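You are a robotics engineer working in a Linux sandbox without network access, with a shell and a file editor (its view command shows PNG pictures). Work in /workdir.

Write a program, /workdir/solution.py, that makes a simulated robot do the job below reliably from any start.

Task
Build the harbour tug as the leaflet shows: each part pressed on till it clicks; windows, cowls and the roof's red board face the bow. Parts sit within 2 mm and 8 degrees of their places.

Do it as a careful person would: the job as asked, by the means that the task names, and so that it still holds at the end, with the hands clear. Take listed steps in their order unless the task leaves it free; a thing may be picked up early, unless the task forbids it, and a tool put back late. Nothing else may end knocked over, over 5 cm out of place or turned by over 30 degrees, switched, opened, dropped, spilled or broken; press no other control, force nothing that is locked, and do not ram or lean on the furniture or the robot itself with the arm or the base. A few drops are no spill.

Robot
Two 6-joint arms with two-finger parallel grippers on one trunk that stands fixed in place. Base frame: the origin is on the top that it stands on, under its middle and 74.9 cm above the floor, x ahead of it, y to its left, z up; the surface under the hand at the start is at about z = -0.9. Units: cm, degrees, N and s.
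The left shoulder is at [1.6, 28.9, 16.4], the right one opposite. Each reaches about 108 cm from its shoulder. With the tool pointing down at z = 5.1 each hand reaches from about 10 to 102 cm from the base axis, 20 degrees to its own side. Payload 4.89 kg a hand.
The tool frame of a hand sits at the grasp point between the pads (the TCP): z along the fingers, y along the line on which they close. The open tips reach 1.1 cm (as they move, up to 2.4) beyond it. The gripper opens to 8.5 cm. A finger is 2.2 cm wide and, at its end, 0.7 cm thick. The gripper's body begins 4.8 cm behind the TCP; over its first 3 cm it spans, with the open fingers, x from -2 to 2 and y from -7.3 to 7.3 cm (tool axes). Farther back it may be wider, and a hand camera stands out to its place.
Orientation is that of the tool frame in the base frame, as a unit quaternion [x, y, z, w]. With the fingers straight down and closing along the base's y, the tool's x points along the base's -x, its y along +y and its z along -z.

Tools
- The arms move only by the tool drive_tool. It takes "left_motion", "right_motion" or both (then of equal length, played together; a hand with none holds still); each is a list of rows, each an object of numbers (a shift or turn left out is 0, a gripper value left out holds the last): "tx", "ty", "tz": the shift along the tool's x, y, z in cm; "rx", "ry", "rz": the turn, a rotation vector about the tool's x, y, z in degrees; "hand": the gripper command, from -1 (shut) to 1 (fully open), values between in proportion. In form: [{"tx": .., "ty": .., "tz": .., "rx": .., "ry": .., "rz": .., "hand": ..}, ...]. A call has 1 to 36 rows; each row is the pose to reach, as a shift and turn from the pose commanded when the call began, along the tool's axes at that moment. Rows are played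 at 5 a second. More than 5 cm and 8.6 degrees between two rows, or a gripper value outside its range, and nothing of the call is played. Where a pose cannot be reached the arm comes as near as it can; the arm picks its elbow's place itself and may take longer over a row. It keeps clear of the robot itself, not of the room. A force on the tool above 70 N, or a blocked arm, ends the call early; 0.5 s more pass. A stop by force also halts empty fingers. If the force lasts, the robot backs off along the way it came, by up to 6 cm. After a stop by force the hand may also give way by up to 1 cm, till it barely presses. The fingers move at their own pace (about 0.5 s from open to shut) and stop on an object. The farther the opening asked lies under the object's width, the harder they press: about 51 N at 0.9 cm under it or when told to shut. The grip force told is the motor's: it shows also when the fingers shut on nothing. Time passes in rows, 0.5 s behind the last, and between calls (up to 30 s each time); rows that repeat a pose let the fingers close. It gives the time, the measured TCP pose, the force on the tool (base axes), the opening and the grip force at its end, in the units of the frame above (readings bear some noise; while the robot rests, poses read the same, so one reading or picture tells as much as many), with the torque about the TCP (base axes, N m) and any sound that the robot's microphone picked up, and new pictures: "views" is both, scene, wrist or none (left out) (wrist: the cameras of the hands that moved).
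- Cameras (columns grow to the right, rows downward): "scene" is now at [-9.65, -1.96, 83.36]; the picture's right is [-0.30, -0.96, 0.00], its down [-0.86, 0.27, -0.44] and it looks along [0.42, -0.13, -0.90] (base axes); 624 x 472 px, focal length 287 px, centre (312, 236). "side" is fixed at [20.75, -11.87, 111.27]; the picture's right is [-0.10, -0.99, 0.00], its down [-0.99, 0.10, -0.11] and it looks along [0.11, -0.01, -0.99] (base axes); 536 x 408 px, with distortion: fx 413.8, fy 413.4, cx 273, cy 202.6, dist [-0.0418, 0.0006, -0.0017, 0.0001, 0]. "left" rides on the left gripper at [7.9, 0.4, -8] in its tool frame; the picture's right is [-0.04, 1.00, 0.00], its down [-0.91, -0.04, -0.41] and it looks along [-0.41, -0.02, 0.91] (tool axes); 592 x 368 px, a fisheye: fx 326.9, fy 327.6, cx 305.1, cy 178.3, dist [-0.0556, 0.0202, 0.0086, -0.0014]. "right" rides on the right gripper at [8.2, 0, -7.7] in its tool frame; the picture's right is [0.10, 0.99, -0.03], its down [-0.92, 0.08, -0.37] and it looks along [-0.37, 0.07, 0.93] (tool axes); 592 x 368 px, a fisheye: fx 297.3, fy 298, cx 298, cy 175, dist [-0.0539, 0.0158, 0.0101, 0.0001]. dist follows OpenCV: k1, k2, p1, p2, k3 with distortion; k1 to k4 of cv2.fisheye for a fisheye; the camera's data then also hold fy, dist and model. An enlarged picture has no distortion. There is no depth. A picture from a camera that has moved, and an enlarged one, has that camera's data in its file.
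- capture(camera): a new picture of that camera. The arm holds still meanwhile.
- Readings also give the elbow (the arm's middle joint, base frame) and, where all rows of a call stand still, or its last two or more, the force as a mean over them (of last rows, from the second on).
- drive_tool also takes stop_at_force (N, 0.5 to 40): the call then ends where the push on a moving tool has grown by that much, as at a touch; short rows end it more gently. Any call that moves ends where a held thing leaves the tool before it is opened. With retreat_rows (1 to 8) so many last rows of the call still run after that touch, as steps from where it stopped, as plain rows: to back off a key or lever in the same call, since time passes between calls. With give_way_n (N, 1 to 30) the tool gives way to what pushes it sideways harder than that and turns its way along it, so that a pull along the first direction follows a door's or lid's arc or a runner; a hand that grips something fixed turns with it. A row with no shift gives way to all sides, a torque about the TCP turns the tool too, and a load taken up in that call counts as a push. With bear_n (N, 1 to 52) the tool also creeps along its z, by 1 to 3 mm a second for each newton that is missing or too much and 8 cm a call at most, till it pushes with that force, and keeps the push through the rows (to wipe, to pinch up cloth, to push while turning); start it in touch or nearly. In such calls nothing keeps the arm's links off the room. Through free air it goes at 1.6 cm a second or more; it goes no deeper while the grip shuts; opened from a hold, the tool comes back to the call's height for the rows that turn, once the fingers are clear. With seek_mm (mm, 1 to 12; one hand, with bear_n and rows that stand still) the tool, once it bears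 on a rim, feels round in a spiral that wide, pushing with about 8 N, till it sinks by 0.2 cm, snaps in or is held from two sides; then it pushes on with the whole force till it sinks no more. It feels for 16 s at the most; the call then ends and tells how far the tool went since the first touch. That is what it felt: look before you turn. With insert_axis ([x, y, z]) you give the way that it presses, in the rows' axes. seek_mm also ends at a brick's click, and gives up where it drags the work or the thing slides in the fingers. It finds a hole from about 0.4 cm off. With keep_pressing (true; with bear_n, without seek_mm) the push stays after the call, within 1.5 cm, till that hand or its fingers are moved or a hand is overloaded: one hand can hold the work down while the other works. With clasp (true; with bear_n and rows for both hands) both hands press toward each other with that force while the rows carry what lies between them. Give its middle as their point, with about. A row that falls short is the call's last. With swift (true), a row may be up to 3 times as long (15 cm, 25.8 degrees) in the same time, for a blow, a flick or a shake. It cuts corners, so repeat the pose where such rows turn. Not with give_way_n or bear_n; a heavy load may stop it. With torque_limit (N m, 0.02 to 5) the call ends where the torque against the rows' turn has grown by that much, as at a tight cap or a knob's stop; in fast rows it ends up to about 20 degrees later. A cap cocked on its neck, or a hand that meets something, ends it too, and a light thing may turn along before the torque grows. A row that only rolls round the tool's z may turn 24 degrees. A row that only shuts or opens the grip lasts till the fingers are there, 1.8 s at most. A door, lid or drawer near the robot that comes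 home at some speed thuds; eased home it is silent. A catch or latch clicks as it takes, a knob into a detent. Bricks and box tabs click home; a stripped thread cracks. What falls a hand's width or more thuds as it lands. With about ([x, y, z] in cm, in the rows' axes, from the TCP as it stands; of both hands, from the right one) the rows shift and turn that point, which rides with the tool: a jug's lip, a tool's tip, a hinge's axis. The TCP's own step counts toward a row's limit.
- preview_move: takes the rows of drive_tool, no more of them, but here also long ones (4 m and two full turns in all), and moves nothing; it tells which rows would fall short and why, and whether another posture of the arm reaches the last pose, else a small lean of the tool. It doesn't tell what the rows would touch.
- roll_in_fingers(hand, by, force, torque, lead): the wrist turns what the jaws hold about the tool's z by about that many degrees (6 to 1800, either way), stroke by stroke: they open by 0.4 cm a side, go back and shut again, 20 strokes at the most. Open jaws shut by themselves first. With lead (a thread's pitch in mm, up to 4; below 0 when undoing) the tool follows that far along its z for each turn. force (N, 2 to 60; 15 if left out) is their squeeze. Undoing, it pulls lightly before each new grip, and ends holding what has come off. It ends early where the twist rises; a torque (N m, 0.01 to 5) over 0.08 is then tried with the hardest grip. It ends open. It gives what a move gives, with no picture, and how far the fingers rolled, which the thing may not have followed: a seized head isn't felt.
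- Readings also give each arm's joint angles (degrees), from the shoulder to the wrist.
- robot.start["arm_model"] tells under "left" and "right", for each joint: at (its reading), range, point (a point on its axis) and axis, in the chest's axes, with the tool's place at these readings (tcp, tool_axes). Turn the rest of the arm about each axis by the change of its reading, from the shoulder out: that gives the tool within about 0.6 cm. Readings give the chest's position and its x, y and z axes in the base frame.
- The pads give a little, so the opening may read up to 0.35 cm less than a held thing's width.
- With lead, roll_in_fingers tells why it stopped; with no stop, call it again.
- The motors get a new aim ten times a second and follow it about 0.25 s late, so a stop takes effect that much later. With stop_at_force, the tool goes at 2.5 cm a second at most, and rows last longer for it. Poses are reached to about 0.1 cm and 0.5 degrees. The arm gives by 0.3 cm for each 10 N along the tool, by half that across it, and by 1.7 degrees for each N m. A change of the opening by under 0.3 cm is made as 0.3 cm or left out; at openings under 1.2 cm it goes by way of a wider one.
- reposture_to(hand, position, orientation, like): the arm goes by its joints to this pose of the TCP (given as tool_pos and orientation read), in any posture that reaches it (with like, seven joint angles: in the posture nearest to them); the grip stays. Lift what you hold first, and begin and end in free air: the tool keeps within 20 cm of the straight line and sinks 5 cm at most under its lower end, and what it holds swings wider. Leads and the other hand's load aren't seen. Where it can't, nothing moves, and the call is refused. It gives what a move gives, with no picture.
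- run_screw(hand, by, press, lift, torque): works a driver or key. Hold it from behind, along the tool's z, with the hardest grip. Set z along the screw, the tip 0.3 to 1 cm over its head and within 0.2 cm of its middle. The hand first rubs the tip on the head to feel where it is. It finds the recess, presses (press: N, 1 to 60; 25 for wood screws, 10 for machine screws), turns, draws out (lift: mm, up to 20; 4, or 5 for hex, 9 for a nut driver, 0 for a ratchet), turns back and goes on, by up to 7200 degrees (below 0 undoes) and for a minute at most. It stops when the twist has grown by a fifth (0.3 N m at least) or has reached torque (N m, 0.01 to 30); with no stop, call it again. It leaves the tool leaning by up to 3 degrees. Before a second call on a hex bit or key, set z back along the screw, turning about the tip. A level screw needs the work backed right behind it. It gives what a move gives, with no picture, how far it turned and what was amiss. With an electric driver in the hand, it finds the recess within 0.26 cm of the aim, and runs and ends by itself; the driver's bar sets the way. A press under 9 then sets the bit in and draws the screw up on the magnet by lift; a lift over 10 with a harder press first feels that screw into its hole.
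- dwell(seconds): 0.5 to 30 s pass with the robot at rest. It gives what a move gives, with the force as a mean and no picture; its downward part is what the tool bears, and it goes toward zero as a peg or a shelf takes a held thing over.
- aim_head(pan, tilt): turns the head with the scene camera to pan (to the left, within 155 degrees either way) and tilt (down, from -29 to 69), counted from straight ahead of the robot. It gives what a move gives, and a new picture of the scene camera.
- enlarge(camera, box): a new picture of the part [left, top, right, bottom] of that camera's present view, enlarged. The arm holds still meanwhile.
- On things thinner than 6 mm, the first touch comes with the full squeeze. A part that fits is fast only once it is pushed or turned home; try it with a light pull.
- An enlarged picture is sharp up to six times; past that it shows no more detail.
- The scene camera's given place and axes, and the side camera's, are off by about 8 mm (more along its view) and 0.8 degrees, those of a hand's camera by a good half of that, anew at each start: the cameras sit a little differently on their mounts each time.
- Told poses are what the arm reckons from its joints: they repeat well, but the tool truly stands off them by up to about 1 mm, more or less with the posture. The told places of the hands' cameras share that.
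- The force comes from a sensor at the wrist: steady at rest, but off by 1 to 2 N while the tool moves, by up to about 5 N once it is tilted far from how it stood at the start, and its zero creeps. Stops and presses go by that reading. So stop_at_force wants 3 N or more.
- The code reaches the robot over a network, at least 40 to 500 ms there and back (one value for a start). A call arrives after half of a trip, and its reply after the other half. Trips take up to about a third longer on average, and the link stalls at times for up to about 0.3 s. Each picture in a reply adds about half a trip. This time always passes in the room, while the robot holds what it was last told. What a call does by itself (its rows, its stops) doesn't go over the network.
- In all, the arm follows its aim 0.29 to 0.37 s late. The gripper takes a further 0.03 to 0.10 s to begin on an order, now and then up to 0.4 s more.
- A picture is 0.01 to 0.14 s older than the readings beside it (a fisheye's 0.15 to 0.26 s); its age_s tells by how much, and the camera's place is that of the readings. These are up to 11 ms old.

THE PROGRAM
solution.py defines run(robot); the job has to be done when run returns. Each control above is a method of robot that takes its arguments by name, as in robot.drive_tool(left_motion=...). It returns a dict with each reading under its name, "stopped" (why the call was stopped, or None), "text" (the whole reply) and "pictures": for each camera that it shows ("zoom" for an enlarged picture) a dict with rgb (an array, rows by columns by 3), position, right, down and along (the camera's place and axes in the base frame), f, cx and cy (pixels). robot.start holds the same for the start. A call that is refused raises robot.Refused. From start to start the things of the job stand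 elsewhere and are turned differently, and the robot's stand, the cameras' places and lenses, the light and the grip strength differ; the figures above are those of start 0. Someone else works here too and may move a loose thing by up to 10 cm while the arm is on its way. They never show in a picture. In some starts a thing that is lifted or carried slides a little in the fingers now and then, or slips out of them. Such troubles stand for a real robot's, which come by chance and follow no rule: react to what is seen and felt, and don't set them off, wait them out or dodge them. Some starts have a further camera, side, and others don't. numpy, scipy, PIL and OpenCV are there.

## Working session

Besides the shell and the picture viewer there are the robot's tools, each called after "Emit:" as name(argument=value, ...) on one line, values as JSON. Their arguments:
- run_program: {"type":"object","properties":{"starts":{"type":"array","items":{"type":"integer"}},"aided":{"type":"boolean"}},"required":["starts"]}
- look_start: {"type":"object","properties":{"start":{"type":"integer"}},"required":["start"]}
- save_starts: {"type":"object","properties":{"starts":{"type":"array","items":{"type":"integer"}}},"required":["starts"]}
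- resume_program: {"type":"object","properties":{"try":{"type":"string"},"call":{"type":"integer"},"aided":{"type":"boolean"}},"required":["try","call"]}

Start 0 reads:
time_s: 0.0
left_tool_pos: [64.19, 8.19, 27.97]
left_orientation: [0.0, 1.0, 0.0, 0.0]
left_force: [0.0, 0.0, 0.0]
left_wrist_torque: [0.0, 0.0, 0.0]
left_width: 8.53
left_gripper_force: 0.1
left_joint angles: [18.6, 23.4, 0.0, 71.3, 94.7, 90.0, 18.6]
left_elbow: [21.82, 35.89, 55.4]
right_tool_pos: [47.66, -53.14, 26.25]
right_orientation: [0.0, 1.0, 0.0, 0.0]
right_force: [0.0, 0.0, 0.0]
right_wrist_torque: [0.0, 0.0, 0.0]
right_width: 8.53
right_gripper_force: 0.1
right_joint angles: [-33.1, -10.1, 0.0, 111.5, 101.5, 90.0, -33.1]
right_elbow: [0.1, -37.4, 58.19]
chest position: [0.01, 0.01, 16.4]
chest axes: [[1.0, 0.0, 0.0], [0.0, 1.0, 0.0], [0.0, 0.0, 1.0]]
head pan, tilt: [-17.2, 64.1]
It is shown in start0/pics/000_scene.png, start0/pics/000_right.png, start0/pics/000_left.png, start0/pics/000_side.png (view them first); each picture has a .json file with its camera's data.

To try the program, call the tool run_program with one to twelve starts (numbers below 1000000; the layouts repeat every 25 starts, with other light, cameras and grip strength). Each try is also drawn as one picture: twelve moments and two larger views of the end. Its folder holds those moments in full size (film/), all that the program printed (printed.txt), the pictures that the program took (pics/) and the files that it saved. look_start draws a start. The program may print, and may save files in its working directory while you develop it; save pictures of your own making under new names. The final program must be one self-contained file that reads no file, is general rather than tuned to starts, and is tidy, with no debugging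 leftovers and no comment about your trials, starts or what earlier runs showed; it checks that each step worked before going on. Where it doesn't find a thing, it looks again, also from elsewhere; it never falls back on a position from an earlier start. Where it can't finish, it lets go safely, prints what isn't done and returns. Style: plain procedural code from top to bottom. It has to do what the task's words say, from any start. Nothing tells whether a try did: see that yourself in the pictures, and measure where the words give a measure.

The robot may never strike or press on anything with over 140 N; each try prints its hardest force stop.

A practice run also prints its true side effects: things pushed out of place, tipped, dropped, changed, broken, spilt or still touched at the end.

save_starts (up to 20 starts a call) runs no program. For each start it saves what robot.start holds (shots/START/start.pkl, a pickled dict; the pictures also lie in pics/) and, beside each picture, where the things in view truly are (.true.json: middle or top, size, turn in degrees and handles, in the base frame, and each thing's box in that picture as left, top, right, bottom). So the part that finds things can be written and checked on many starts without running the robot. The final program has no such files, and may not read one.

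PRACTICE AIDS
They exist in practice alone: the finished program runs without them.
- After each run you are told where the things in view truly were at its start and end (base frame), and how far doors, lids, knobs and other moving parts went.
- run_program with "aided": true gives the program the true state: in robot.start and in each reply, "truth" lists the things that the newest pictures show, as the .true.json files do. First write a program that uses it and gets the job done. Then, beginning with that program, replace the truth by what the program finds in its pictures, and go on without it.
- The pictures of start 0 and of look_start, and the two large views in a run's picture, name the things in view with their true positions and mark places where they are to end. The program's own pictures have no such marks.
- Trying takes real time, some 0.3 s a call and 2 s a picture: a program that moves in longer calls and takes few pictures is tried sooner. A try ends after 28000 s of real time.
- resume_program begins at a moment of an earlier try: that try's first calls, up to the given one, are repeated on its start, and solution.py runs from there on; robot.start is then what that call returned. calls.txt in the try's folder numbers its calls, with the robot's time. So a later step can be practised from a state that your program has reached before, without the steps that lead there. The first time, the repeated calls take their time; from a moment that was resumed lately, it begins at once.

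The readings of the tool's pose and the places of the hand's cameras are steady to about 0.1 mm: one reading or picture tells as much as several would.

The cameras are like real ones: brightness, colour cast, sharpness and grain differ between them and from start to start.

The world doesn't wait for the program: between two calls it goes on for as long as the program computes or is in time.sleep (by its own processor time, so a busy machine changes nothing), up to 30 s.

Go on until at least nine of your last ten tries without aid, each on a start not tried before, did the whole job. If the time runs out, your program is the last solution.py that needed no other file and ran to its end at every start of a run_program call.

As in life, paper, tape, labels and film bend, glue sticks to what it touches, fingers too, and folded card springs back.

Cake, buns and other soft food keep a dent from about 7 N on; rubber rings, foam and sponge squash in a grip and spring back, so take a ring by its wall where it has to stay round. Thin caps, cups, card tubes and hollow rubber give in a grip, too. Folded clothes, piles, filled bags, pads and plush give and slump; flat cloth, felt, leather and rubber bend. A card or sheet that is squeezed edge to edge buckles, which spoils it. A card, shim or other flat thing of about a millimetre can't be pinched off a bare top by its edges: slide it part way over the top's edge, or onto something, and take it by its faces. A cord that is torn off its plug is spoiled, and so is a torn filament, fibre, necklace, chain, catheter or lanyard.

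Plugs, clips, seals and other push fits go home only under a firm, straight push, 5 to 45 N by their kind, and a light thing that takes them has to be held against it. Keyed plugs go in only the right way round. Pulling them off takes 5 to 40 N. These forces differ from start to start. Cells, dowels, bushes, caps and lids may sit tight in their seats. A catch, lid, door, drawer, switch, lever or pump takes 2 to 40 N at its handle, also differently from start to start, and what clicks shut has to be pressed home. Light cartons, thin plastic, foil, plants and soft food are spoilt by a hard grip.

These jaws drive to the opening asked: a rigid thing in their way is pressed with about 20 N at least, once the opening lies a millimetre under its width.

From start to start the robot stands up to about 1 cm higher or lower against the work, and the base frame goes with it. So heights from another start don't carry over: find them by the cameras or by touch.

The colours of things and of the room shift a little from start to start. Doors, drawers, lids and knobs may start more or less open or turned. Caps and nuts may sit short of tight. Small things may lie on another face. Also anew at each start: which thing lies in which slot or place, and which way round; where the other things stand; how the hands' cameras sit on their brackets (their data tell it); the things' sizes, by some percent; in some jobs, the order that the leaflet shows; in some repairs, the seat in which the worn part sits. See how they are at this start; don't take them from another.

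```bash
cd /workdir && ls -laR . | head -50 && for f in start0/pics/*.json; do echo $f; cat $f; echo; done; nproc; free -g; python3 -c "import cv2, scipy, numpy; print(cv2.__version__, scipy.__version__, numpy.__version__)"
```

```text
.:
total 16
drwxr-xr-x  4 agent agent 4096 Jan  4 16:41 .
drwxr-xr-x 22 root  root  4096 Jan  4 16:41 ..
drwxr-xr-x  2 agent agent 4096 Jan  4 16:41 pics
drwxr-xr-x  3 agent agent 4096 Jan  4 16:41 start0

./pics:
total 8
drwxr-xr-x 2 agent agent 4096 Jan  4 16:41 .
drwxr-xr-x 4 agent agent 4096 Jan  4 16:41 ..

./start0:
total 12
drwxr-xr-x 3 agent agent 4096 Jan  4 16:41 .
drwxr-xr-x 4 agent agent 4096 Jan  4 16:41 ..
drwxr-xr-x 2 agent agent 4096 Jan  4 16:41 pics

./start0/pics:
total 1432
drwxr-xr-x 2 agent agent   4096 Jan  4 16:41 .
drwxr-xr-x 3 agent agent   4096 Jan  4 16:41 ..
-rw-r--r-- 1 agent agent    269 Jan  1  1970 000_left.json
-rw-r--r-- 1 agent agent 364139 Jan  1  1970 000_left.png
-rw-r--r-- 1 agent agent    272 Jan  1  1970 000_right.json
-rw-r--r-- 1 agent agent 276098 Jan  1  1970 000_right.png
-rw-r--r-- 1 agent agent    194 Jan  1  1970 000_scene.json
-rw-r--r-- 1 agent agent 436439 Jan  1  1970 000_scene.png
-rw-r--r-- 1 agent agent    275 Jan  1  1970 000_side.json
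-rw-r--r-- 1 agent agent 358868 Jan  1  1970 000_side.png
start0/pics/000_left.json
{"position": [56.44, 8.74, 35.93], "right": [0.0429, 0.9991, 0.0002], "down": [0.912, -0.0392, 0.4083], "along": [0.408, -0.0174, -0.9129], "f": 326.9, "cx": 305.1, "cy": 178.3, "fy": 327.6, "dist": [-0.0556, 0.0202, 0.0086, -0.0014], "model": "fisheye", "age_s": 0.24}
start0/pics/000_right.json
{"position": [39.31, -53.11, 33.88], "right": [-0.0987, 0.9946, 0.0321], "down": [0.9249, 0.0798, 0.3718], "along": [0.3671, 0.0664, -0.9278], "f": 297.3, "cx": 298.0, "cy": 175.0, "fy": 298.0, "dist": [-0.0539, 0.0158, 0.0101, 0.0001], "model": "fisheye", "age_s": 0.188}
start0/pics/000_scene.json
{"position": [-9.65, -1.96, 83.36], "right": [-0.2958, -0.9552, 0.0], "down": [-0.859, 0.266, -0.4374], "along": [0.4178, -0.1294, -0.8993], "f": 287.0, "cx": 312.0, "cy": 236.0, "age_s": 0.033}
start0/pics/000_side.json
{"position": [20.75, -11.87, 111.27], "right": [-0.1015, -0.9948, 0.0], "down": [-0.989, 0.1009, -0.1082], "along": [0.1077, -0.011, -0.9941], "f": 413.8, "cx": 273.0, "cy": 202.6, "fy": 413.4, "dist": [-0.0418, 0.0006, -0.0017, 0.0001, 0], "model": "radial", "age_s": 0.035}
2
               total        used        free      shared  buff/cache   available
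Mem:               3           0           3           0           0           3
Swap:              0           0           0
4.12.0 1.16.1 2.3.5
```

View /workdir/start0/pics/000_scene.png

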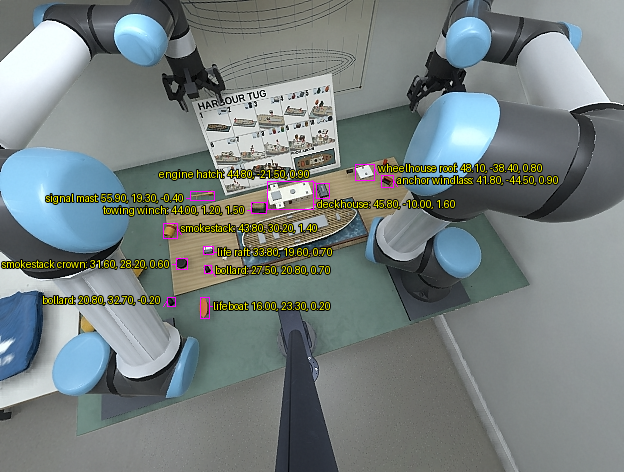

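View /workdir/start0/pics/000_right.png

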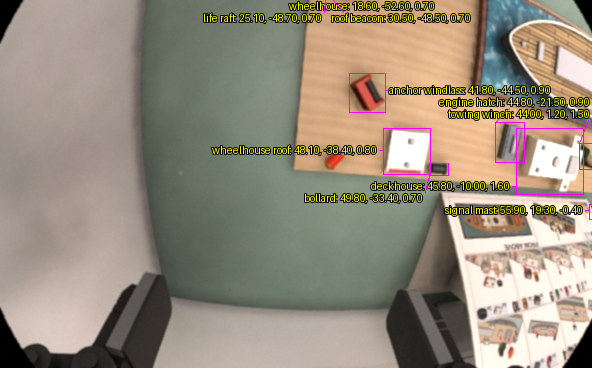

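View /workdir/start0/pics/000_left.png

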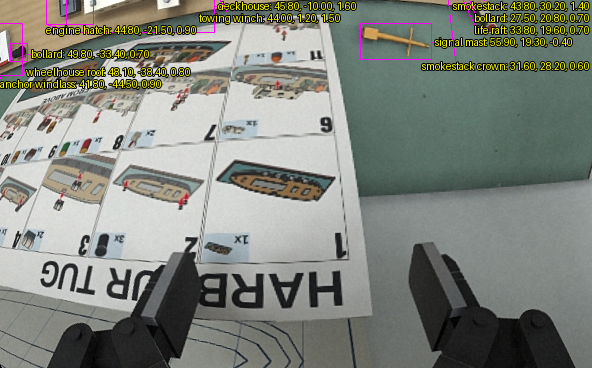

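View /workdir/start0/pics/000_side.png

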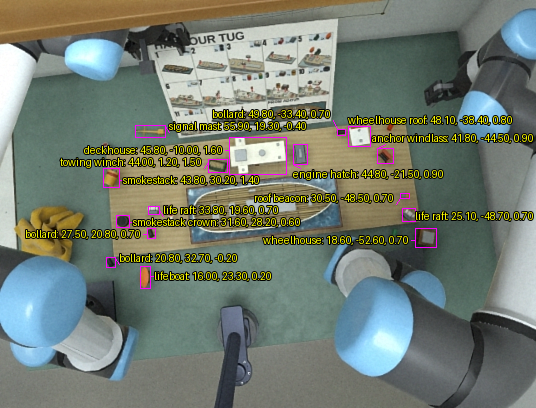

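Emit:
save_starts(starts=[0,1,2,3,4,5,6,7,8,9,10,11])

```text
shots/0: start.pkl, pics/000_scene.true.json, pics/000_right.true.json, pics/000_left.true.json, pics/000_side.true.json
shots/1: start.pkl, pics/000_scene.true.json, pics/000_right.true.json, pics/000_left.true.json, pics/000_side.true.json
shots/2: start.pkl, pics/000_scene.true.json, pics/000_right.true.json, pics/000_left.true.json, pics/000_side.true.json
shots/3: start.pkl, pics/000_scene.true.json, pics/000_right.true.json, pics/000_left.true.json, pics/000_side.true.json
shots/4: start.pkl, pics/000_scene.true.json, pics/000_right.true.json, pics/000_left.true.json, pics/000_side.true.json
shots/5: start.pkl, pics/000_scene.true.json, pics/000_right.true.json, pics/000_left.true.json, pics/000_side.true.json
shots/6: start.pkl, pics/000_scene.true.json, pics/000_right.true.json, pics/000_left.true.json, pics/000_side.true.json
shots/7: start.pkl, pics/000_scene.true.json, pics/000_right.true.json, pics/000_left.true.json, pics/000_side.true.json
shots/8: start.pkl, pics/000_scene.true.json, pics/000_right.true.json, pics/000_left.true.json, pics/000_side.true.json
shots/9: start.pkl, pics/000_scene.true.json, pics/000_right.true.json, pics/000_left.true.json, pics/000_side.true.json
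shots/10: start.pkl, pics/000_scene.true.json, pics/000_right.true.json, pics/000_left.true.json, pics/000_side.true.json
shots/11: start.pkl, pics/000_scene.true.json, pics/000_right.true.json, pics/000_left.true.json, pics/000_side.true.json
```

```bash
cd /workdir && ls shots/0/pics; python3 -c "
import json
for c in ['side']:
    d=json.load(open('shots/0/pics/000_%s.true.json'%c))
    print(type(d))
    for x in (d if isinstance(d,list) else d.items()): print(x)
import pickle
s=pickle.load(open('shots/0/start.pkl','rb'))
for k,v in s.items():
    if k!='pictures': print(k,':',v)
for k,v in s['pictures'].items(): print(k,{a:(b if a!='rgb' else b.shape) for a,b in v.items()})
"
```

```text
000_left.json
000_left.png
000_left.true.json
000_right.json
000_right.png
000_right.true.json
000_scene.json
000_scene.png
000_scene.true.json
000_side.json
000_side.png
000_side.true.json
<class 'dict'>
('time_s', 0.0)
('things', [{'name': 'deckhouse', 'centre': [45.8, -10.0, 1.6], 'size': [14.7, 9.8, 3.3], 'yaw': 90.0, 'tilt': 0, 'foot_top_z': [0.0, 3.3], 'box': [229, 137, 286, 174]}, {'name': 'towing winch', 'centre': [44.0, 1.2, 1.5], 'size': [2.7, 4.5, 3.0], 'yaw': -19.0, 'tilt': 0, 'foot_top_z': [0.0, 3.0], 'box': [208, 159, 227, 172]}, {'name': 'engine hatch', 'centre': [44.8, -21.5, 0.9], 'size': [3.1, 5.1, 1.9], 'yaw': -90.0, 'tilt': 0, 'foot_top_z': [0.0, 1.8], 'box': [293, 144, 307, 164]}, {'name': 'lifeboat', 'centre': [16.0, 23.3, 0.2], 'size': [2.1, 5.9, 2.3], 'yaw': -96.0, 'tilt': 0, 'foot_top_z': [-0.9, 1.3], 'box': [140, 266, 150, 288]}, {'name': 'anchor windlass', 'centre': [41.8, -44.5, 0.9], 'size': [2.0, 3.4, 2.5], 'yaw': 127.0, 'tilt': 102, 'foot_top_z': [-0.4, 2.1], 'box': [377, 148, 393, 163]}, {'name': 'wheelhouse', 'centre': [18.6, -52.6, 0.7], 'size': [4.3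, 4.3, 3.3], 'yaw': 163.0, 'tilt': 0, 'foot_top_z': [-0.9, 2.4], 'box': [415, 228, 436, 247]}, {'name': 'wheelhouse roof', 'centre': [48.1, -38.4, 0.8], 'size': [5.1, 5.1, 1.7], 'yaw': 2.0, 'tilt': 0, 'foot_top_z': [0.0, 1.6], 'box': [348, 126, 370, 146]}, {'name': 'signal mast', 'centre': [55.9, 19.3, -0.4], 'size': [1.3, 3.5, 8.1], 'yaw': 80.0, 'tilt': 93, 'foot_top_z': [-1.3, 0.4], 'box': [135, 125, 165, 137]}, {'name': 'roof beacon', 'centre': [30.5, -48.5, 0.7], 'size': [1.4, 1.4, 2.3], 'yaw': -158.0, 'tilt': 90, 'foot_top_z': [0.0, 1.4], 'box': [400, 193, 409, 198]}, {'name': 'smokestack', 'centre': [43.8, 30.2, 1.4], 'size': [2.9, 2.9, 4.5], 'yaw': -85.0, 'tilt': 90, 'foot_top_z': [0.0, 2.9], 'box': [103, 168, 119, 187]}, {'name': 'smokestack crown', 'centre': [31.6, 28.2, 0.6], 'size': [3.1, 3.1, 1.3], 'yaw': 159.0, 'tilt': 0, 'foot_top_z': [0.0, 1.2], 'box': [116, 215, 129, 227]}, {'name': 'bollard', 'centre': [20.8, 32.7, -0.2], 'size': [1.6, 1.5, 2.3], 'yaw': -64.0, 'tilt': 87, 'foot_top_z': [-1.0, 0.6], 'box': [106, 257, 115, 267]}, {'name': 'bollard', 'centre': [27.5, 20.8, 0.7], 'size': [1.6, 1.5, 2.3], 'yaw': -72.0, 'tilt': 87, 'foot_top_z': [-0.1, 1.5], 'box': [147, 228, 155, 238]}, {'name': 'bollard', 'centre': [49.8, -33.4, 0.7], 'size': [1.6, 1.5, 2.3], 'yaw': -179.0, 'tilt': 87, 'foot_top_z': [-0.1, 1.5], 'box': [337, 129, 345, 135]}, {'name': 'life raft', 'centre': [33.8, 19.6, 0.7], 'size': [2.7, 1.5, 2.3], 'yaw': 85.0, 'tilt': 91, 'foot_top_z': [-0.1, 1.5], 'box': [148, 206, 159, 214]}, {'name': 'life raft', 'centre': [25.1, -48.7, 0.7], 'size': [2.7, 1.5, 2.3], 'yaw': 45.0, 'tilt': 91, 'foot_top_z': [-0.1, 1.5], 'box': [402, 208, 415, 221]}])
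stopped : None
text : time_s: 0.0
left_tool_pos: [64.19, 8.19, 27.97]
left_orientation: [0.0, 1.0, 0.0, 0.0]
left_force: [0.0, 0.0, 0.0]
left_wrist_torque: [0.0, 0.0, 0.0]
left_width: 8.53
left_gripper_force: 0.1
left_joint angles: [18.6, 23.4, 0.0, 71.3, 94.7, 90.0, 18.6]
left_elbow: [21.82, 35.89, 55.4]
right_tool_pos: [47.66, -53.14, 26.25]
right_orientation: [0.0, 1.0, 0.0, 0.0]
right_force: [0.0, 0.0, 0.0]
right_wrist_torque: [0.0, 0.0, 0.0]
right_width: 8.53
right_gripper_force: 0.1
right_joint angles: [-33.1, -10.1, 0.0, 111.5, 101.5, 90.0, -33.1]
right_elbow: [0.1, -37.4, 58.19]
chest position: [0.01, 0.01, 16.4]
chest axes: [[1.0, 0.0, 0.0], [0.0, 1.0, 0.0], [0.0, 0.0, 1.0]]
head pan, tilt: [-17.2, 64.1]
time_s : 0.0
left_tool_pos : [64.19, 8.19, 27.97]
left_orientation : [0.0, 1.0, 0.0, 0.0]
left_force : [0.0, 0.0, 0.0]
left_wrist_torque : [0.0, 0.0, 0.0]
left_width : 8.53
left_gripper_force : 0.1
left_joint angles : [18.6, 23.4, 0.0, 71.3, 94.7, 90.0, 18.6]
left_elbow : [21.82, 35.89, 55.4]
right_tool_pos : [47.66, -53.14, 26.25]
right_orientation : [0.0, 1.0, 0.0, 0.0]
right_force : [0.0, 0.0, 0.0]
right_wrist_torque : [0.0, 0.0, 0.0]
right_width : 8.53
right_gripper_force : 0.1
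right_joint angles : [-33.1, -10.1, 0.0, 111.5, 101.5, 90.0, -33.1]
right_elbow : [0.1, -37.4, 58.19]
chest position : [0.01, 0.01, 16.4]
chest axes : [[1.0, 0.0, 0.0], [0.0, 1.0, 0.0], [0.0, 0.0, 1.0]]
head pan, tilt : [-17.2, 64.1]
arm_model : {'left': {'at': [18.64, 23.43, 0.0, 71.29, 94.69, 89.98, 18.64], 'range': [[-170.0, 170.0], [-95.0, 112.0], [0.0, 0.0], [2.0, 164.0], [-66.0, 273.0], [-170.0, 170.0], [-175.0, 175.0]], 'point': [[6.0, 42.0, 0.0], [1.59, 28.92, 0.0], [1.59, 28.92, 0.0], [21.79, 35.94, 39.0], [58.81, 23.45, 35.77], [54.75, 11.41, 35.77], [64.21, 8.22, 25.77]], 'axis': [[0.0, 0.0, -1.0], [0.3196, 0.9475, 0.0], [0.0, 0.0, 0.0], [0.3196, 0.9475, 0.0], [-0.3196, -0.9475, 0.0], [0.9475, -0.3196, -0.0006], [0.0007, 0.0001, 1.0]], 'slides': [False, False, False, False, False, False, False], 'tcp': [64.21, 8.21, 11.56], 'tool_axes': [[-1.0, -0.0001, 0.0007], [-0.0001, 1.0, -0.0001], [-0.0007, -0.0001, -1.0]]}, 'right': {'at': [-33.07, -10.08, 0.0, 111.55, 101.49, 90.0, -33.07], 'range': [[-170.0, 170.0], [-95.0, 112.0], [0.0, 0.0], [2.0, 164.0], [-66.0, 273.0], [-170.0, 170.0], [-175.0, 175.0]], 'point': [[6.0, -42.0, 0.0], [13.53, -30.44, 0.0], [13.53, -30.44, 0.0], [0.15, -37.35, 41.85], [32.34, -58.32, 34.06], [39.27, -47.67, 34.06], [47.65, -53.13, 24.06]], 'axis': [[0.0, 0.0, 1.0], [0.5456, 0.838, 0.0], [0.0, 0.0, 0.0], [0.5456, 0.838, 0.0], [-0.5456, -0.838, 0.0], [-0.838, 0.5456, -0.0004], [0.0003, -0.0003, -1.0]], 'slides': [False, False, False, False, False, False, False], 'tcp': [47.66, -53.14, 9.86], 'tool_axes': [[-1.0, -0.0001, -0.0003], [-0.0001, 1.0, -0.0003], [0.0003, -0.0003, -1.0]]}}
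scene {'position': array([-9.65, -1.96, 83.36]), 'right': array([-0.2958, -0.9552,  0.    ]), 'down': array([-0.859 ,  0.266 , -0.4374]), 'along': array([ 0.4178, -0.1294, -0.8993]), 'f': 287.0, 'cx': 312.0, 'cy': 236.0, 'age_s': 0.033, 'rgb': (472, 624, 3)}
right {'position': array([ 39.31, -53.11,  33.88]), 'right': array([-0.0987,  0.9946,  0.0321]), 'down': array([0.9249, 0.0798, 0.3718]), 'along': array([ 0.3671,  0.0664, -0.9278]), 'f': 297.3, 'cx': 298.0, 'cy': 175.0, 'fy': 298.0, 'dist': array([-0.0539,  0.0158,  0.0101,  0.0001]), 'model': 'fisheye', 'age_s': 0.188, 'rgb': (368, 592, 3)}
left {'position': array([56.44,  8.74, 35.93]), 'right': array([4.290e-02, 9.991e-01, 2.000e-04]), 'down': array([ 0.912 , -0.0392,  0.4083]), 'along': array([ 0.408 , -0.0174, -0.9129]), 'f': 326.9, 'cx': 305.1, 'cy': 178.3, 'fy': 327.6, 'dist': array([-0.0556,  0.0202,  0.0086, -0.0014]), 'model': 'fisheye', 'age_s': 0.24, 'rgb': (368, 592, 3)}
side {'position': array([ 20.75, -11.87, 111.27]), 'right': array([-0.1015, -0.9948,  0.    ]), 'down': array([-0.989 ,  0.1009, -0.1082]), 'along': array([ 0.1077, -0.011 , -0.9941]), 'f': 413.8, 'cx': 273.0, 'cy': 202.6, 'fy': 413.4, 'dist': array([-0.0418,  0.0006, -0.0017,  0.0001,  0.    ]), 'model': 'radial', 'age_s': 0.035, 'rgb': (408, 536, 3)}
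```

Emit:
look_start(start=1)

```text
time_s: 0.0
left_tool_pos: [52.18, 20.77, 26.47]
left_orientation: [0.0, 1.0, 0.001, 0.001]
left_force: [0.0, 0.0, 0.0]
left_wrist_torque: [0.0, 0.0, 0.0]
left_width: 8.51
left_gripper_force: 0.1
left_joint angles: [9.4, 0.9, 0.0, 101.2, 102.2, 90.1, 9.5]
left_elbow: [6.5, 41.21, 58.91]
right_tool_pos: [52.04, -20.98, 35.68]
right_orientation: [0.0, 1.0, 0.0, 0.0]
right_force: [0.0, 0.0, 0.0]
right_wrist_torque: [0.0, 0.0, 0.0]
right_width: 8.51
right_gripper_force: 0.1
right_joint angles: [9.2, -0.5, 0.0, 89.0, 88.5, 90.0, 9.2]
right_elbow: [5.49, -41.39, 58.91]
chest position: [-0.03, -0.01, 16.41]
chest axes: [[1.0, 0.0, 0.0], [0.0, 1.0, 0.0], [0.0, 0.0, 1.0]]
pictures: runs/002_start1/pics/000_scene.png, runs/002_start1/pics/000_right.png, runs/002_start1/pics/000_left.png, runs/002_start1/pics/000_side.png
```

View /workdir/runs/002_start1/pics/000_scene.png

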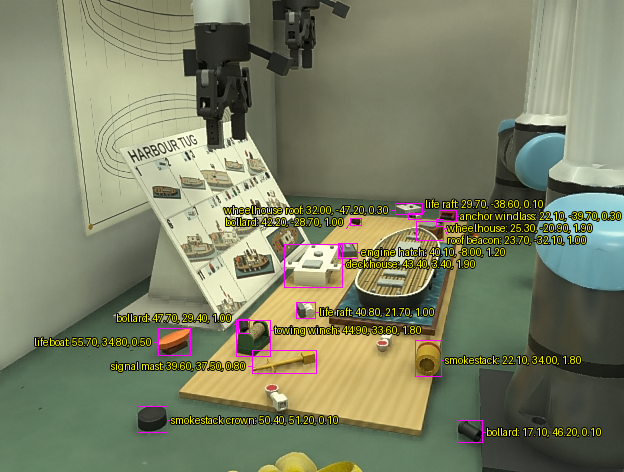

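View /workdir/runs/002_start1/pics/000_side.png

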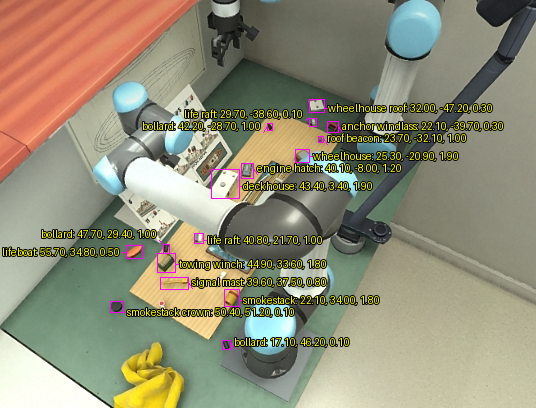

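Emit:
save_starts(starts=[12,13,14,15,16,17,18,19,20,21,22,23,24])

```text
shots/12: start.pkl, pics/000_scene.true.json, pics/000_right.true.json, pics/000_left.true.json, pics/000_side.true.json
shots/13: start.pkl, pics/000_scene.true.json, pics/000_right.true.json, pics/000_left.true.json, pics/000_side.true.json
shots/14: start.pkl, pics/000_scene.true.json, pics/000_right.true.json, pics/000_left.true.json, pics/000_side.true.json
shots/15: start.pkl, pics/000_scene.true.json, pics/000_right.true.json, pics/000_left.true.json, pics/000_side.true.json
shots/16: start.pkl, pics/000_scene.true.json, pics/000_right.true.json, pics/000_left.true.json, pics/000_side.true.json
shots/17: start.pkl, pics/000_scene.true.json, pics/000_right.true.json, pics/000_left.true.json, pics/000_side.true.json
shots/18: start.pkl, pics/000_scene.true.json, pics/000_right.true.json, pics/000_left.true.json, pics/000_side.true.json
shots/19: start.pkl, pics/000_scene.true.json, pics/000_right.true.json, pics/000_left.true.json, pics/000_side.true.json
shots/20: start.pkl, pics/000_scene.true.json, pics/000_right.true.json, pics/000_left.true.json, pics/000_side.true.json
shots/21: start.pkl, pics/000_scene.true.json, pics/000_right.true.json, pics/000_left.true.json, pics/000_side.true.json
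shots/22: start.pkl, pics/000_scene.true.json, pics/000_right.true.json, pics/000_left.true.json, pics/000_side.true.json
shots/23: start.pkl, pics/000_scene.true.json, pics/000_right.true.json, pics/000_left.true.json, pics/000_side.true.json
shots/24: start.pkl, pics/000_scene.true.json, pics/000_right.true.json, pics/000_left.true.json, pics/000_side.true.json
```

```bash
cd /workdir && cat > dump.py <<'E'
import json,pickle,glob,collections
import numpy as np
allp=collections.defaultdict(list)
for s in range(25):
    st=pickle.load(open(f'shots/{s}/start.pkl','rb'))
    th={}
    keys=set()
    for f in glob.glob(f'shots/{s}/pics/*.true.json'):
        d=json.load(open(f)); keys|=set(d.keys())
        for t in d['things']: th[(t['name'],tuple(t['centre']))]=t
    print(s,keys,len(th),'L',st['left_tool_pos'],'R',st['right_tool_pos'],'head' if 'head pan, tilt' in st else '', {k:(list(v['position'].round().astype(int).tolist()),v['rgb'].shape[:2],v['f']) for k,v in st['pictures'].items() if k in('scene','side')})
    for t in th.values(): allp[t['name']].append((s,t))
for n,l in allp.items():
    print(n,len(l))
    a=np.array([t['size'] for s,t in l]); print('  size',a.min(0),a.max(0))
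    c=np.array([t['centre'] for s,t in l]); print('  c',c.min(0),c.max(0))
    print('  tilt',collections.Counter((t['tilt'],round(t['foot_top_z'][1]-t['foot_top_z'][0],1)) for s,t in l))
    print('  keys',set(k for s,t in l for k in t))
E
python3 dump.py
```

```text
0 {'things', 'time_s'} 16 L [64.19, 8.19, 27.97] R [47.66, -53.14, 26.25] head {'scene': ([-10, -2, 83], (472, 624), 287.0), 'side': ([21, -12, 111], (408, 536), 413.8)}
1 {'things', 'time_s'} 16 L [52.18, 20.77, 26.47] R [52.04, -20.98, 35.68]  {'scene': ([20, 102, 37], (472, 624), 608.7), 'side': ([-9, 74, 129], (408, 536), 473.1)}
2 {'things', 'time_s'} 16 L [35.89, 85.81, 31.26] R [58.58, -17.28, 31.02]  {'scene': ([30, 133, 39], (472, 624), 648.4), 'side': ([-167, 225, 116], (408, 536), 528.4)}
3 {'things', 'time_s'} 16 L [58.86, 23.34, 34.46] R [46.77, -31.0, 36.24]  {'scene': ([8, 91, 48], (472, 624), 574.0), 'side': ([-47, 132, 102], (408, 536), 533.7)}
4 {'things', 'time_s'} 16 L [48.23, 28.63, 29.89] R [54.19, -14.44, 34.89]  {'scene': ([42, 102, 32], (472, 624), 639.3), 'side': ([5, 1, 112], (408, 536), 477.0)}
5 {'things', 'time_s'} 16 L [54.3, 24.62, 26.33] R [54.3, -14.22, 27.58]  {'scene': ([59, 92, 34], (472, 624), 565.5), 'side': ([-27, 104, 90], (408, 536), 518.0)}
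6 {'things', 'time_s'} 16 L [55.95, -3.99, 30.97] R [41.33, -37.97, 35.5]  {'scene': ([14, 86, 54], (472, 624), 554.9), 'side': ([1, -22, 110], (408, 536), 521.1)}
7 {'things', 'time_s'} 16 L [54.5, 13.35, 25.63] R [60.66, -50.38, 28.2] head {'scene': ([-9, -1, 83], (472, 624), 275.6), 'side': ([31, 70, 124], (408, 536), 523.2)}
8 {'things', 'time_s'} 16 L [52.47, 19.99, 28.81] R [57.97, -17.19, 30.69] head {'scene': ([-9, 0, 83], (472, 624), 273.3), 'side': ([22, 9, 115], (408, 536), 486.6)}
9 {'things', 'time_s'} 16 L [64.23, 7.95, 25.78] R [66.41, -40.87, 30.47] head {'scene': ([-10, -2, 83], (472, 624), 314.4), 'side': ([23, -42, 148], (408, 536), 491.5)}
10 {'things', 'time_s'} 16 L [55.42, 28.6, 30.73] R [51.57, -22.24, 33.66]  {'scene': ([18, 97, 50], (472, 624), 585.6), 'side': ([23, 152, 111], (408, 536), 523.2)}
11 {'things', 'time_s'} 16 L [56.62, 37.72, 31.45] R [53.58, -16.58, 30.24]  {'scene': ([15, 101, 48], (472, 624), 524.3), 'side': ([5, -6, 114], (408, 536), 408.1)}
12 {'things', 'time_s'} 16 L [54.76, 26.88, 34.76] R [53.36, -17.35, 34.49]  {'scene': ([60, 88, 49], (472, 624), 502.7), 'side': ([-40, 126, 119], (408, 536), 528.4)}
13 {'things', 'time_s'} 16 L [54.8, 12.18, 30.13] R [54.66, -50.36, 29.36]  {'scene': ([5, 91, 52], (472, 624), 562.9), 'side': ([16, 91, 117], (408, 536), 471.7)}
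14 {'things', 'time_s'} 16 L [52.92, 18.65, 33.45] R [63.7, -33.72, 25.98]  {'scene': ([7, 93, 55], (472, 624), 497.2), 'side': ([-15, 81, 118], (408, 536), 464.1)}
15 {'things', 'time_s'} 16 L [57.34, 36.22, 34.38] R [53.97, -15.55, 30.53] head {'scene': ([-9, 1, 83], (472, 624), 250.3), 'side': ([22, 81, 63], (408, 536), 397.1)}
16 {'things', 'time_s'} 16 L [52.68, 19.24, 33.46] R [56.84, -19.67, 32.75]  {'scene': ([14, 92, 58], (472, 624), 543.3), 'side': ([-28, 61, 130], (408, 536), 517.2)}
17 {'things', 'time_s'} 16 L [52.71, 19.28, 32.25] R [57.77, -26.34, 28.35]  {'scene': ([13, 90, 48], (472, 624), 541.5), 'side': ([5, 139, 115], (408, 536), 518.0)}
18 {'things', 'time_s'} 16 L [47.29, 4.36, 29.95] R [41.63, -37.6, 32.35]  {'scene': ([45, 105, 34], (472, 624), 578.1), 'side': ([1, -23, 110], (408, 536), 500.9)}
19 {'things', 'time_s'} 16 L [61.36, 14.41, 27.33] R [63.72, -29.55, 30.67]  {'scene': ([-7, 86, 44], (472, 624), 525.4), 'side': ([26, 91, 115], (408, 536), 436.8)}
20 {'things', 'time_s'} 16 L [32.09, 74.95, 32.97] R [55.95, -3.99, 34.36]  {'scene': ([47, 115, 49], (472, 624), 615.2), 'side': ([-1, 39, 120], (408, 536), 397.5)}
21 {'things', 'time_s'} 16 L [68.5, 39.36, 25.68] R [59.96, -12.63, 26.56]  {'scene': ([-6, 129, 60], (472, 624), 648.4), 'side': ([3, 201, 128], (408, 536), 528.4)}
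22 {'things', 'time_s'} 16 L [55.96, 4.25, 35.67] R [46.89, -38.47, 30.2]  {'scene': ([32, 89, 33], (472, 624), 603.8), 'side': ([-4, -25, 113], (408, 536), 512.2)}
23 {'things', 'time_s'} 16 L [62.51, 31.79, 33.47] R [57.52, -21.02, 33.2]  {'scene': ([33, 101, 37], (472, 624), 564.3), 'side': ([-48, 202, 84], (408, 536), 528.4)}
24 {'things', 'time_s'} 16 L [53.54, 16.93, 26.66] R [63.35, -24.2, 27.65]  {'scene': ([1, 80, 51], (472, 624), 547.9), 'side': ([5, 75, 120], (408, 536), 512.4)}
deckhouse 25
  size [13.9  9.3  3.1] [15.  10.   3.4]
  c [ 40.7 -12.7   1.4] [46.6 10.2  2.5]
  tilt Counter({(0, 3.3): 9, (0, 3.2): 9, (0, 3.4): 7})
  keys {'tilt', 'box', 'centre', 'yaw', 'size', 'foot_top_z', 'name'}
towing winch 25
  size [2.6 4.3 2.9] [2.8 4.6 3.1]
  c [ 27.2 -10.8   1. ] [53.1 46.5  2.4]
  tilt Counter({(0, 3.0): 10, (0, 3.1): 7, (0, 2.9): 6, (13, 4.1): 1, (14, 4.0): 1})
  keys {'tilt', 'box', 'centre', 'yaw', 'size', 'foot_top_z', 'name'}
engine hatch 25
  size [3.  4.8 1.8] [3.2 5.2 1.9]
  c [ 28.9 -25.7   0.7] [48.8 37.6  1.8]
  tilt Counter({(0, 1.8): 14, (0, 1.9): 11})
  keys {'tilt', 'box', 'centre', 'yaw', 'size', 'foot_top_z', 'name'}
lifeboat 25
  size [2.  5.6 2.1] [2.2 6.  2.3]
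  c [3.4 2.1 0.1] [67.3 47.5  1.8]
  tilt Counter({(0, 2.2): 12, (0, 2.3): 7, (0, 2.1): 3, (16, 3.9): 1, (22, 3.9): 1, (25, 4.6): 1})
  keys {'tilt', 'box', 'centre', 'yaw', 'size', 'foot_top_z', 'name'}
anchor windlass 24
  size [1.9 3.2 2.3] [2.  3.5 2.5]
  c [ 14.4 -48.1   0. ] [ 49.5 -17.    1.6]
  tilt Counter({(102, 2.4): 9, (102, 2.5): 6, (102, 2.3): 3, (103, 2.5): 2, (102, 3.3): 1, (103, 2.3): 1, (127, 2.9): 1, (103, 2.4): 1})
  keys {'tilt', 'box', 'centre', 'yaw', 'size', 'foot_top_z', 'name'}
wheelhouse 25
  size [4.1 4.1 3.1] [4.4 4.4 3.4]
  c [  6.3 -58.5   0.6] [53.8 -7.8  2.5]
  tilt Counter({(0, 3.3): 8, (0, 3.2): 7, (0, 3.4): 6, (12, 4.4): 1, (12, 4.5): 1, (0, 3.1): 1, (13, 4.3): 1})
  keys {'tilt', 'box', 'centre', 'yaw', 'size', 'foot_top_z', 'name'}
wheelhouse roof 25
  size [4.8 4.8 1.6] [5.2 5.2 1.7]
  c [  3.5 -50.1  -0.1] [ 50.5 -14.9   1.7]
  tilt Counter({(0, 1.6): 9, (0, 1.7): 9, (9, 2.6): 2, (9, 2.7): 1, (13, 3.1): 1, (11, 2.8): 1, (13, 2.9): 1, (12, 2.7): 1})
  keys {'tilt', 'box', 'centre', 'yaw', 'size', 'foot_top_z', 'name'}
signal mast 25
  size [1.2 3.3 7.7] [1.3 3.6 8.3]
  c [17.2 17.9 -0.4] [55.9 54.5  1.3]
  tilt Counter({(93, 1.7): 7, (93, 1.8): 6, (93, 1.6): 5, (97, 2.3): 3, (95, 2.0): 1, (85, 2.0): 1, (86, 1.8): 1, (83, 2.3): 1})
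  keys {'tilt', 'box', 'centre', 'yaw', 'size', 'foot_top_z', 'name'}
roof beacon 25
  size [1.3 1.3 2.1] [1.4 1.4 2.3]
  c [ 16.8 -48.5  -0.2] [52.9 -4.   1.3]
  tilt Counter({(90, 1.4): 11, (90, 1.7): 7, (90, 1.8): 2, (90, 1.5): 1, (90, 1.9): 1, (90, 1.3): 1, (137, 2.7): 1, (90, 1.6): 1})
  keys {'tilt', 'box', 'centre', 'yaw', 'size', 'foot_top_z', 'name'}
smokestack 25
  size [2.8 2.8 4.3] [3.  3.  4.6]
  c [14.8  0.1  0.4] [55.6 53.5  2.3]
  tilt Counter({(90, 2.9): 8, (90, 3.0): 4, (90, 3.9): 2, (90, 2.8): 2, (90, 3.4): 1, (90, 3.3): 1, (90, 4.0): 1, (90, 3.7): 1, (90, 4.2): 1, (87, 3.9): 1, (90, 3.2): 1, (90, 3.8): 1, (90, 3.5): 1})
  keys {'tilt', 'box', 'centre', 'yaw', 'size', 'foot_top_z', 'name'}
smokestack crown 25
  size [3.  3.  1.2] [3.2 3.2 1.3]
  c [ 5.2 20.9 -0.4] [57.4 55.6  1.3]
  tilt Counter({(0, 1.3): 12, (0, 1.2): 10, (24, 2.8): 1, (27, 2.7): 1, (25, 2.8): 1})
  keys {'tilt', 'box', 'centre', 'yaw', 'size', 'foot_top_z', 'name'}
bollard 74
  size [1.5 1.4 2.1] [1.6 1.6 2.3]
  c [ 15.  -59.5  -0.3] [53.6 54.1  1.6]
  tilt Counter({(87, 1.6): 47, (87, 1.7): 21, (87, 2.2): 2, (87, 1.5): 2, (85, 1.7): 1, (85, 1.8): 1})
  keys {'tilt', 'box', 'centre', 'yaw', 'size', 'foot_top_z', 'name'}
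life raft 48
  size [2.6 1.4 2.2] [2.8 1.5 2.3]
  c [ 14.5 -50.7  -0.3] [51.9 53.3  1.4]
  tilt Counter({(91, 1.5): 27, (91, 1.4): 11, (91, 1.6): 10})
  keys {'tilt', 'box', 'centre', 'yaw', 'size', 'foot_top_z', 'name'}
cowl ventilator 4
  size [1.2 1.4 3.6] [1.3 1.5 3.9]
  c [21.4 12.  -0.4] [54.3 42.   1. ]
  tilt Counter({(91, 1.4): 3, (91, 1.2): 1})
  keys {'tilt', 'box', 'centre', 'yaw', 'size', 'foot_top_z', 'name'}
```

```bash
cd /workdir && cat > solution.py <<'E'
import numpy as np
def run(robot):
    print(robot.start.get('truth'))
    print([m for m in dir(robot) if not m.startswith('_')])
    r=robot.enlarge(camera='scene',box=[185,65,350,200])
    print(r['text']); print({k:(v if k!='rgb' else v.shape) for k,v in r['pictures']['zoom'].items()})
    r=robot.enlarge(camera='side',box=[180,160,350,260])
    print(r.get('truth'))
    r=robot.enlarge(camera='left',box=[0,30,200,160])
    print(r['text']); print({k:(v if k!='rgb' else v.shape) for k,v in r['pictures']['zoom'].items()})
    r=robot.enlarge(camera='left',box=[340,0,440,70])
    print(r['text']); print({k:(v if k!='rgb' else v.shape) for k,v in r['pictures']['zoom'].items()})
    print(r.get('truth'))
    r=robot.enlarge(camera='right',box=[310,60,460,190])
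    print(r['text']); print({k:(v if k!='rgb' else v.shape) for k,v in r['pictures']['zoom'].items()})
    print(r.get('truth'))
E
```

```text
(no output)
```

Emit:
run_program(starts=[0], aided=true)

```text
start 0: the program ran to its end; ended at 4 s after 5 calls; force stops 0; side effects: none; picture: runs/004_start0/film.png
truly, at the start (base frame, cm): deckhouse middle [45.8, -10.0, 1.6], turned 90.0 degrees; towing winch middle [44.0, 1.2, 1.5], turned -19.0 degrees; engine hatch middle [44.8, -21.5, 0.9], turned -90.0 degrees; lifeboat middle [16.0, 23.3, 0.2], turned -96.0 degrees; anchor windlass middle [41.8, -44.5, 0.9], turned 127.0 degrees; wheelhouse middle [18.6, -52.6, 0.7], turned 163.0 degrees; wheelhouse roof middle [48.1, -38.4, 0.8], turned 2.0 degrees; signal mast middle [55.9, 19.3, -0.4], turned 80.0 degrees; roof beacon middle [30.5, -48.5, 0.7], turned -158.0 degrees; smokestack middle [43.8, 30.2, 1.4], turned -85.0 degrees; smokestack crown middle [31.6, 28.2, 0.6], turned 159.0 degrees; bollard middle [20.8, 32.7, -0.2], turned -64.0 degrees; bollard middle [27.5, 20.8, 0.7], turned -72.0 degrees; bollard middle [49.8, -33.4, 0.7], turned -179.0 degrees; life raft middle [33.8, 19.6, 0.7], turned 85.0 degrees; life raft middle [25.1, -48.7, 0.7], turned 45.0 degrees
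truly, at the end (base frame, cm): deckhouse middle [45.8, -10.0, 1.6], turned 90.0 degrees; towing winch middle [44.0, 1.2, 1.5], turned -19.0 degrees; engine hatch middle [44.8, -21.5, 0.9], turned -90.0 degrees; lifeboat middle [16.0, 23.3, 0.2], turned -96.0 degrees; anchor windlass middle [41.8, -44.5, 0.9], turned 127.0 degrees; wheelhouse middle [18.6, -52.6, 0.7], turned 163.0 degrees; wheelhouse roof middle [48.1, -38.4, 0.8], turned 2.0 degrees; signal mast middle [55.9, 19.3, -0.4], turned 80.0 degrees; roof beacon middle [30.5, -48.5, 0.7], turned -158.0 degrees; smokestack middle [43.8, 30.2, 1.4], turned -85.0 degrees; smokestack crown middle [31.6, 28.2, 0.6], turned 159.0 degrees; bollard middle [20.8, 32.7, -0.2], turned -64.0 degrees; bollard middle [27.5, 20.8, 0.7], turned -72.0 degrees; bollard middle [49.8, -33.4, 0.7], turned -179.0 degrees; life raft middle [33.8, 19.6, 0.7], turned 85.0 degrees; life raft middle [25.1, -48.7, 0.7], turned 45.0 degrees
re': [25.1, -48.7, 0.7], 'size': [2.7, 1.5, 2.3], 'yaw': 45.0, 'tilt': 91, 'foot_top_z': [-0.1, 1.5]}]
3.20 times; it has an f, cx and cy of its own
{'position': array([ 39.31, -53.11,  33.89]), 'right': array([-0.0987,  0.9946,  0.0321]), 'down': array([0.9249, 0.0798, 0.3718]), 'along': array([ 0.3672,  0.0664, -0.9277]), 'f': 951.9, 'cx': -38.5, 'cy': 491.8, 'age_s': 0.172, 'rgb': (592, 592, 3)}
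[{'name': 'deckhouse', 'centre': [45.8, -10.0, 1.6], 'size': [14.7, 9.8, 3.3], 'yaw': 90.0, 'tilt': 0, 'foot_top_z': [0.0, 3.3]}, {'name': 'towing winch', 'centre': [44.0, 1.2, 1.5], 'size': [2.7, 4.5, 3.0], 'yaw': -19.0, 'tilt': 0, 'foot_top_z': [0.0, 3.0]}, {'name': 'engine hatch', 'centre': [44.8, -21.5, 0.9], 'size': [3.1, 5.1, 1.9], 'yaw': -90.0, 'tilt': 0, 'foot_top_z': [0.0, 1.8]}, {'name': 'lifeboat', 'centre': [16.0, 23.3, 0.2], 'size': [2.1, 5.9, 2.3], 'yaw': -96.0, 'tilt': 0, 'foot_top_z': [-0.9, 1.3]}, {'name': 'anchor windlass', 'centre': [41.8, -44.5, 0.9], 'size': [2.0, 3.4, 2.5], 'yaw': 127.0, 'tilt': 102, 'foot_top_z': [-0.4, 2.1]}, {'name': 'wheelhouse', 'centre': [18.6, -52.6, 0.7], 'size': [4.3, 4.3, 3.3], 'yaw': 163.0, 'tilt': 0, 'foot_top_z': [-0.9, 2.4]}, {'name': 'wheelhouse roof', 'centre': [48.1, -38.4, 0.8], 'size': [5.1, 5.1, 1.7], 'yaw': 2.0, 'tilt': 0, 'foot_top_z': [0.0, 1.6]}, {'name': 'signal mast', 'centre': [55.9, 19.3, -0.4], 'size': [1.3, 3.5, 8.1], 'yaw': 80.0, 'tilt': 93, 'foot_top_z': [-1.3, 0.4]}, {'name': 'roof beacon', 'centre': [30.5, -48.5, 0.7], 'size': [1.4, 1.4, 2.3], 'yaw': -158.0, 'tilt': 90, 'foot_top_z': [0.0, 1.4]}, {'name': 'smokestack', 'centre': [43.8, 30.2, 1.4], 'size': [2.9, 2.9, 4.5], 'yaw': -85.0, 'tilt': 90, 'foot_top_z': [0.0, 2.9]}, {'name': 'smokestack crown', 'centre': [31.6, 28.2, 0.6], 'size': [3.1, 3.1, 1.3], 'yaw': 159.0, 'tilt': 0, 'foot_top_z': [0.0, 1.2]}, {'name': 'bollard', 'centre': [20.8, 32.7, -0.2], 'size': [1.6, 1.5, 2.3], 'yaw': -64.0, 'tilt': 87, 'foot_top_z': [-1.0, 0.6]}, {'name': 'bollard', 'centre': [27.5, 20.8, 0.7], 'size': [1.6, 1.5, 2.3], 'yaw': -72.0, 'tilt': 87, 'foot_top_z': [-0.1, 1.5]}, {'name': 'bollard', 'centre': [49.8, -33.4, 0.7], 'size': [1.6, 1.5, 2.3], 'yaw': -179.0, 'tilt':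 87, 'foot_top_z': [-0.1, 1.5]}, {'name': 'life raft', 'centre': [33.8, 19.6, 0.7], 'size': [2.7, 1.5, 2.3], 'yaw': 85.0, 'tilt': 91, 'foot_top_z': [-0.1, 1.5]}, {'name': 'life raft', 'centre': [25.1, -48.7, 0.7], 'size': [2.7, 1.5, 2.3], 'yaw': 45.0, 'tilt': 91, 'foot_top_z': [-0.1, 1.5]}]
```

```bash
cd /workdir && ls -R runs/004_start0; cat runs/004_start0/calls.txt; cut -c1-500 runs/004_start0/printed.txt
```

```text
runs/004_start0:
calls.txt
film
film.png
pics
printed.txt
solution.py

runs/004_start0/film:
00_0s.png
01_0s.png
02_0s.png
03_0s.png
04_0s.png
05_0s.png
06_4s.png
07_4s.png
08_4s.png
09_4s.png
10_4s.png
11_4s.png

runs/004_start0/pics:
000_left.json
000_left.png
000_right.json
000_right.png
000_scene.json
000_scene.png
000_side.json
000_side.png
001_zoom.json
001_zoom.png
002_zoom.json
002_zoom.png
003_zoom.json
003_zoom.png
004_zoom.json
004_zoom.png
005_zoom.json
005_zoom.png
1 0.3 s enlarge
2 1.0 s enlarge
3 1.6 s enlarge
4 2.3 s enlarge
5 3.1 s enlarge
[{'name': 'deckhouse', 'centre': [45.8, -10.0, 1.6], 'size': [14.7, 9.8, 3.3], 'yaw': 90.0, 'tilt': 0, 'foot_top_z': [0.0, 3.3]}, {'name': 'towing winch', 'centre': [44.0, 1.2, 1.5], 'size': [2.7, 4.5, 3.0], 'yaw': -19.0, 'tilt': 0, 'foot_top_z': [0.0, 3.0]}, {'name': 'engine hatch', 'centre': [44.8, -21.5, 0.9], 'size': [3.1, 5.1, 1.9], 'yaw': -90.0, 'tilt': 0, 'foot_top_z': [0.0, 1.8]}, {'name': 'lifeboat', 'centre': [16.0, 23.3, 0.2], 'size': [2.1, 5.9, 2.3], 'yaw': -96.0, 'tilt': 0, 'foot_to
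['Refused', 'start']
3.50 times; it has an f, cx and cy of its own
{'position': array([-9.65, -1.96, 83.36]), 'right': array([-0.2958, -0.9552,  0.    ]), 'down': array([-0.859 ,  0.266 , -0.4374]), 'along': array([ 0.4178, -0.1294, -0.8993]), 'f': 1003.5, 'cx': 467.6, 'cy': 597.9, 'age_s': 0.037, 'rgb': (472, 624, 3)}
[{'name': 'deckhouse', 'centre': [45.8, -10.0, 1.6], 'size': [14.7, 9.8, 3.3], 'yaw': 90.0, 'tilt': 0, 'foot_top_z': [0.0, 3.3]}, {'name': 'towing winch', 'centre': [44.0, 1.2, 1.5], 'size': [2.7, 4.5, 3.0], 'yaw': -19.0, 'tilt': 0, 'foot_top_z': [0.0, 3.0]}, {'name': 'engine hatch', 'centre': [44.8, -21.5, 0.9], 'size': [3.1, 5.1, 1.9], 'yaw': -90.0, 'tilt': 0, 'foot_top_z': [0.0, 1.8]}, {'name': 'lifeboat', 'centre': [16.0, 23.3, 0.2], 'size': [2.1, 5.9, 2.3], 'yaw': -96.0, 'tilt': 0, 'foot_to
1.40 times; it has an f, cx and cy of its own
{'position': array([56.44,  8.74, 35.93]), 'right': array([4.290e-02, 9.991e-01, 1.000e-04]), 'down': array([ 0.912 , -0.0391,  0.4083]), 'along': array([ 0.408 , -0.0174, -0.9129]), 'f': 458.2, 'cx': 745.5, 'cy': 490.0, 'age_s': 0.23, 'rgb': (592, 592, 3)}
4.59 times; it has an f, cx and cy of its own
{'position': array([56.44,  8.74, 35.93]), 'right': array([4.290e-02, 9.991e-01, 1.000e-04]), 'down': array([ 0.912 , -0.0391,  0.4083]), 'along': array([ 0.408 , -0.0174, -0.9129]), 'f': 1500.7, 'cx': -168.5, 'cy': 1057.8, 'age_s': 0.223, 'rgb': (592, 592, 3)}
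[{'name': 'deckhouse', 'centre': [45.8, -10.0, 1.6], 'size': [14.7, 9.8, 3.3], 'yaw': 90.0, 'tilt': 0, 'foot_top_z': [0.0, 3.3]}, {'name': 'towing winch', 'centre': [44.0, 1.2, 1.5], 'size': [2.7, 4.5, 3.0], 'yaw': -19.0, 'tilt': 0, 'foot_top_z': [0.0, 3.0]}, {'name': 'engine hatch', 'centre': [44.8, -21.5, 0.9], 'size': [3.1, 5.1, 1.9], 'yaw': -90.0, 'tilt': 0, 'foot_top_z': [0.0, 1.8]}, {'name': 'lifeboat', 'centre': [16.0, 23.3, 0.2], 'size': [2.1, 5.9, 2.3], 'yaw': -96.0, 'tilt': 0, 'foot_to
3.20 times; it has an f, cx and cy of its own
{'position': array([ 39.31, -53.11,  33.89]), 'right': array([-0.0987,  0.9946,  0.0321]), 'down': array([0.9249, 0.0798, 0.3718]), 'along': array([ 0.3672,  0.0664, -0.9277]), 'f': 951.9, 'cx': -38.5, 'cy': 491.8, 'age_s': 0.172, 'rgb': (592, 592, 3)}
[{'name': 'deckhouse', 'centre': [45.8, -10.0, 1.6], 'size': [14.7, 9.8, 3.3], 'yaw': 90.0, 'tilt': 0, 'foot_top_z': [0.0, 3.3]}, {'name': 'towing winch', 'centre': [44.0, 1.2, 1.5], 'size': [2.7, 4.5, 3.0], 'yaw': -19.0, 'tilt': 0, 'foot_top_z': [0.0, 3.0]}, {'name': 'engine hatch', 'centre': [44.8, -21.5, 0.9], 'size': [3.1, 5.1, 1.9], 'yaw': -90.0, 'tilt': 0, 'foot_top_z': [0.0, 1.8]}, {'name': 'lifeboat', 'centre': [16.0, 23.3, 0.2], 'size': [2.1, 5.9, 2.3], 'yaw': -96.0, 'tilt': 0, 'foot_to
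```

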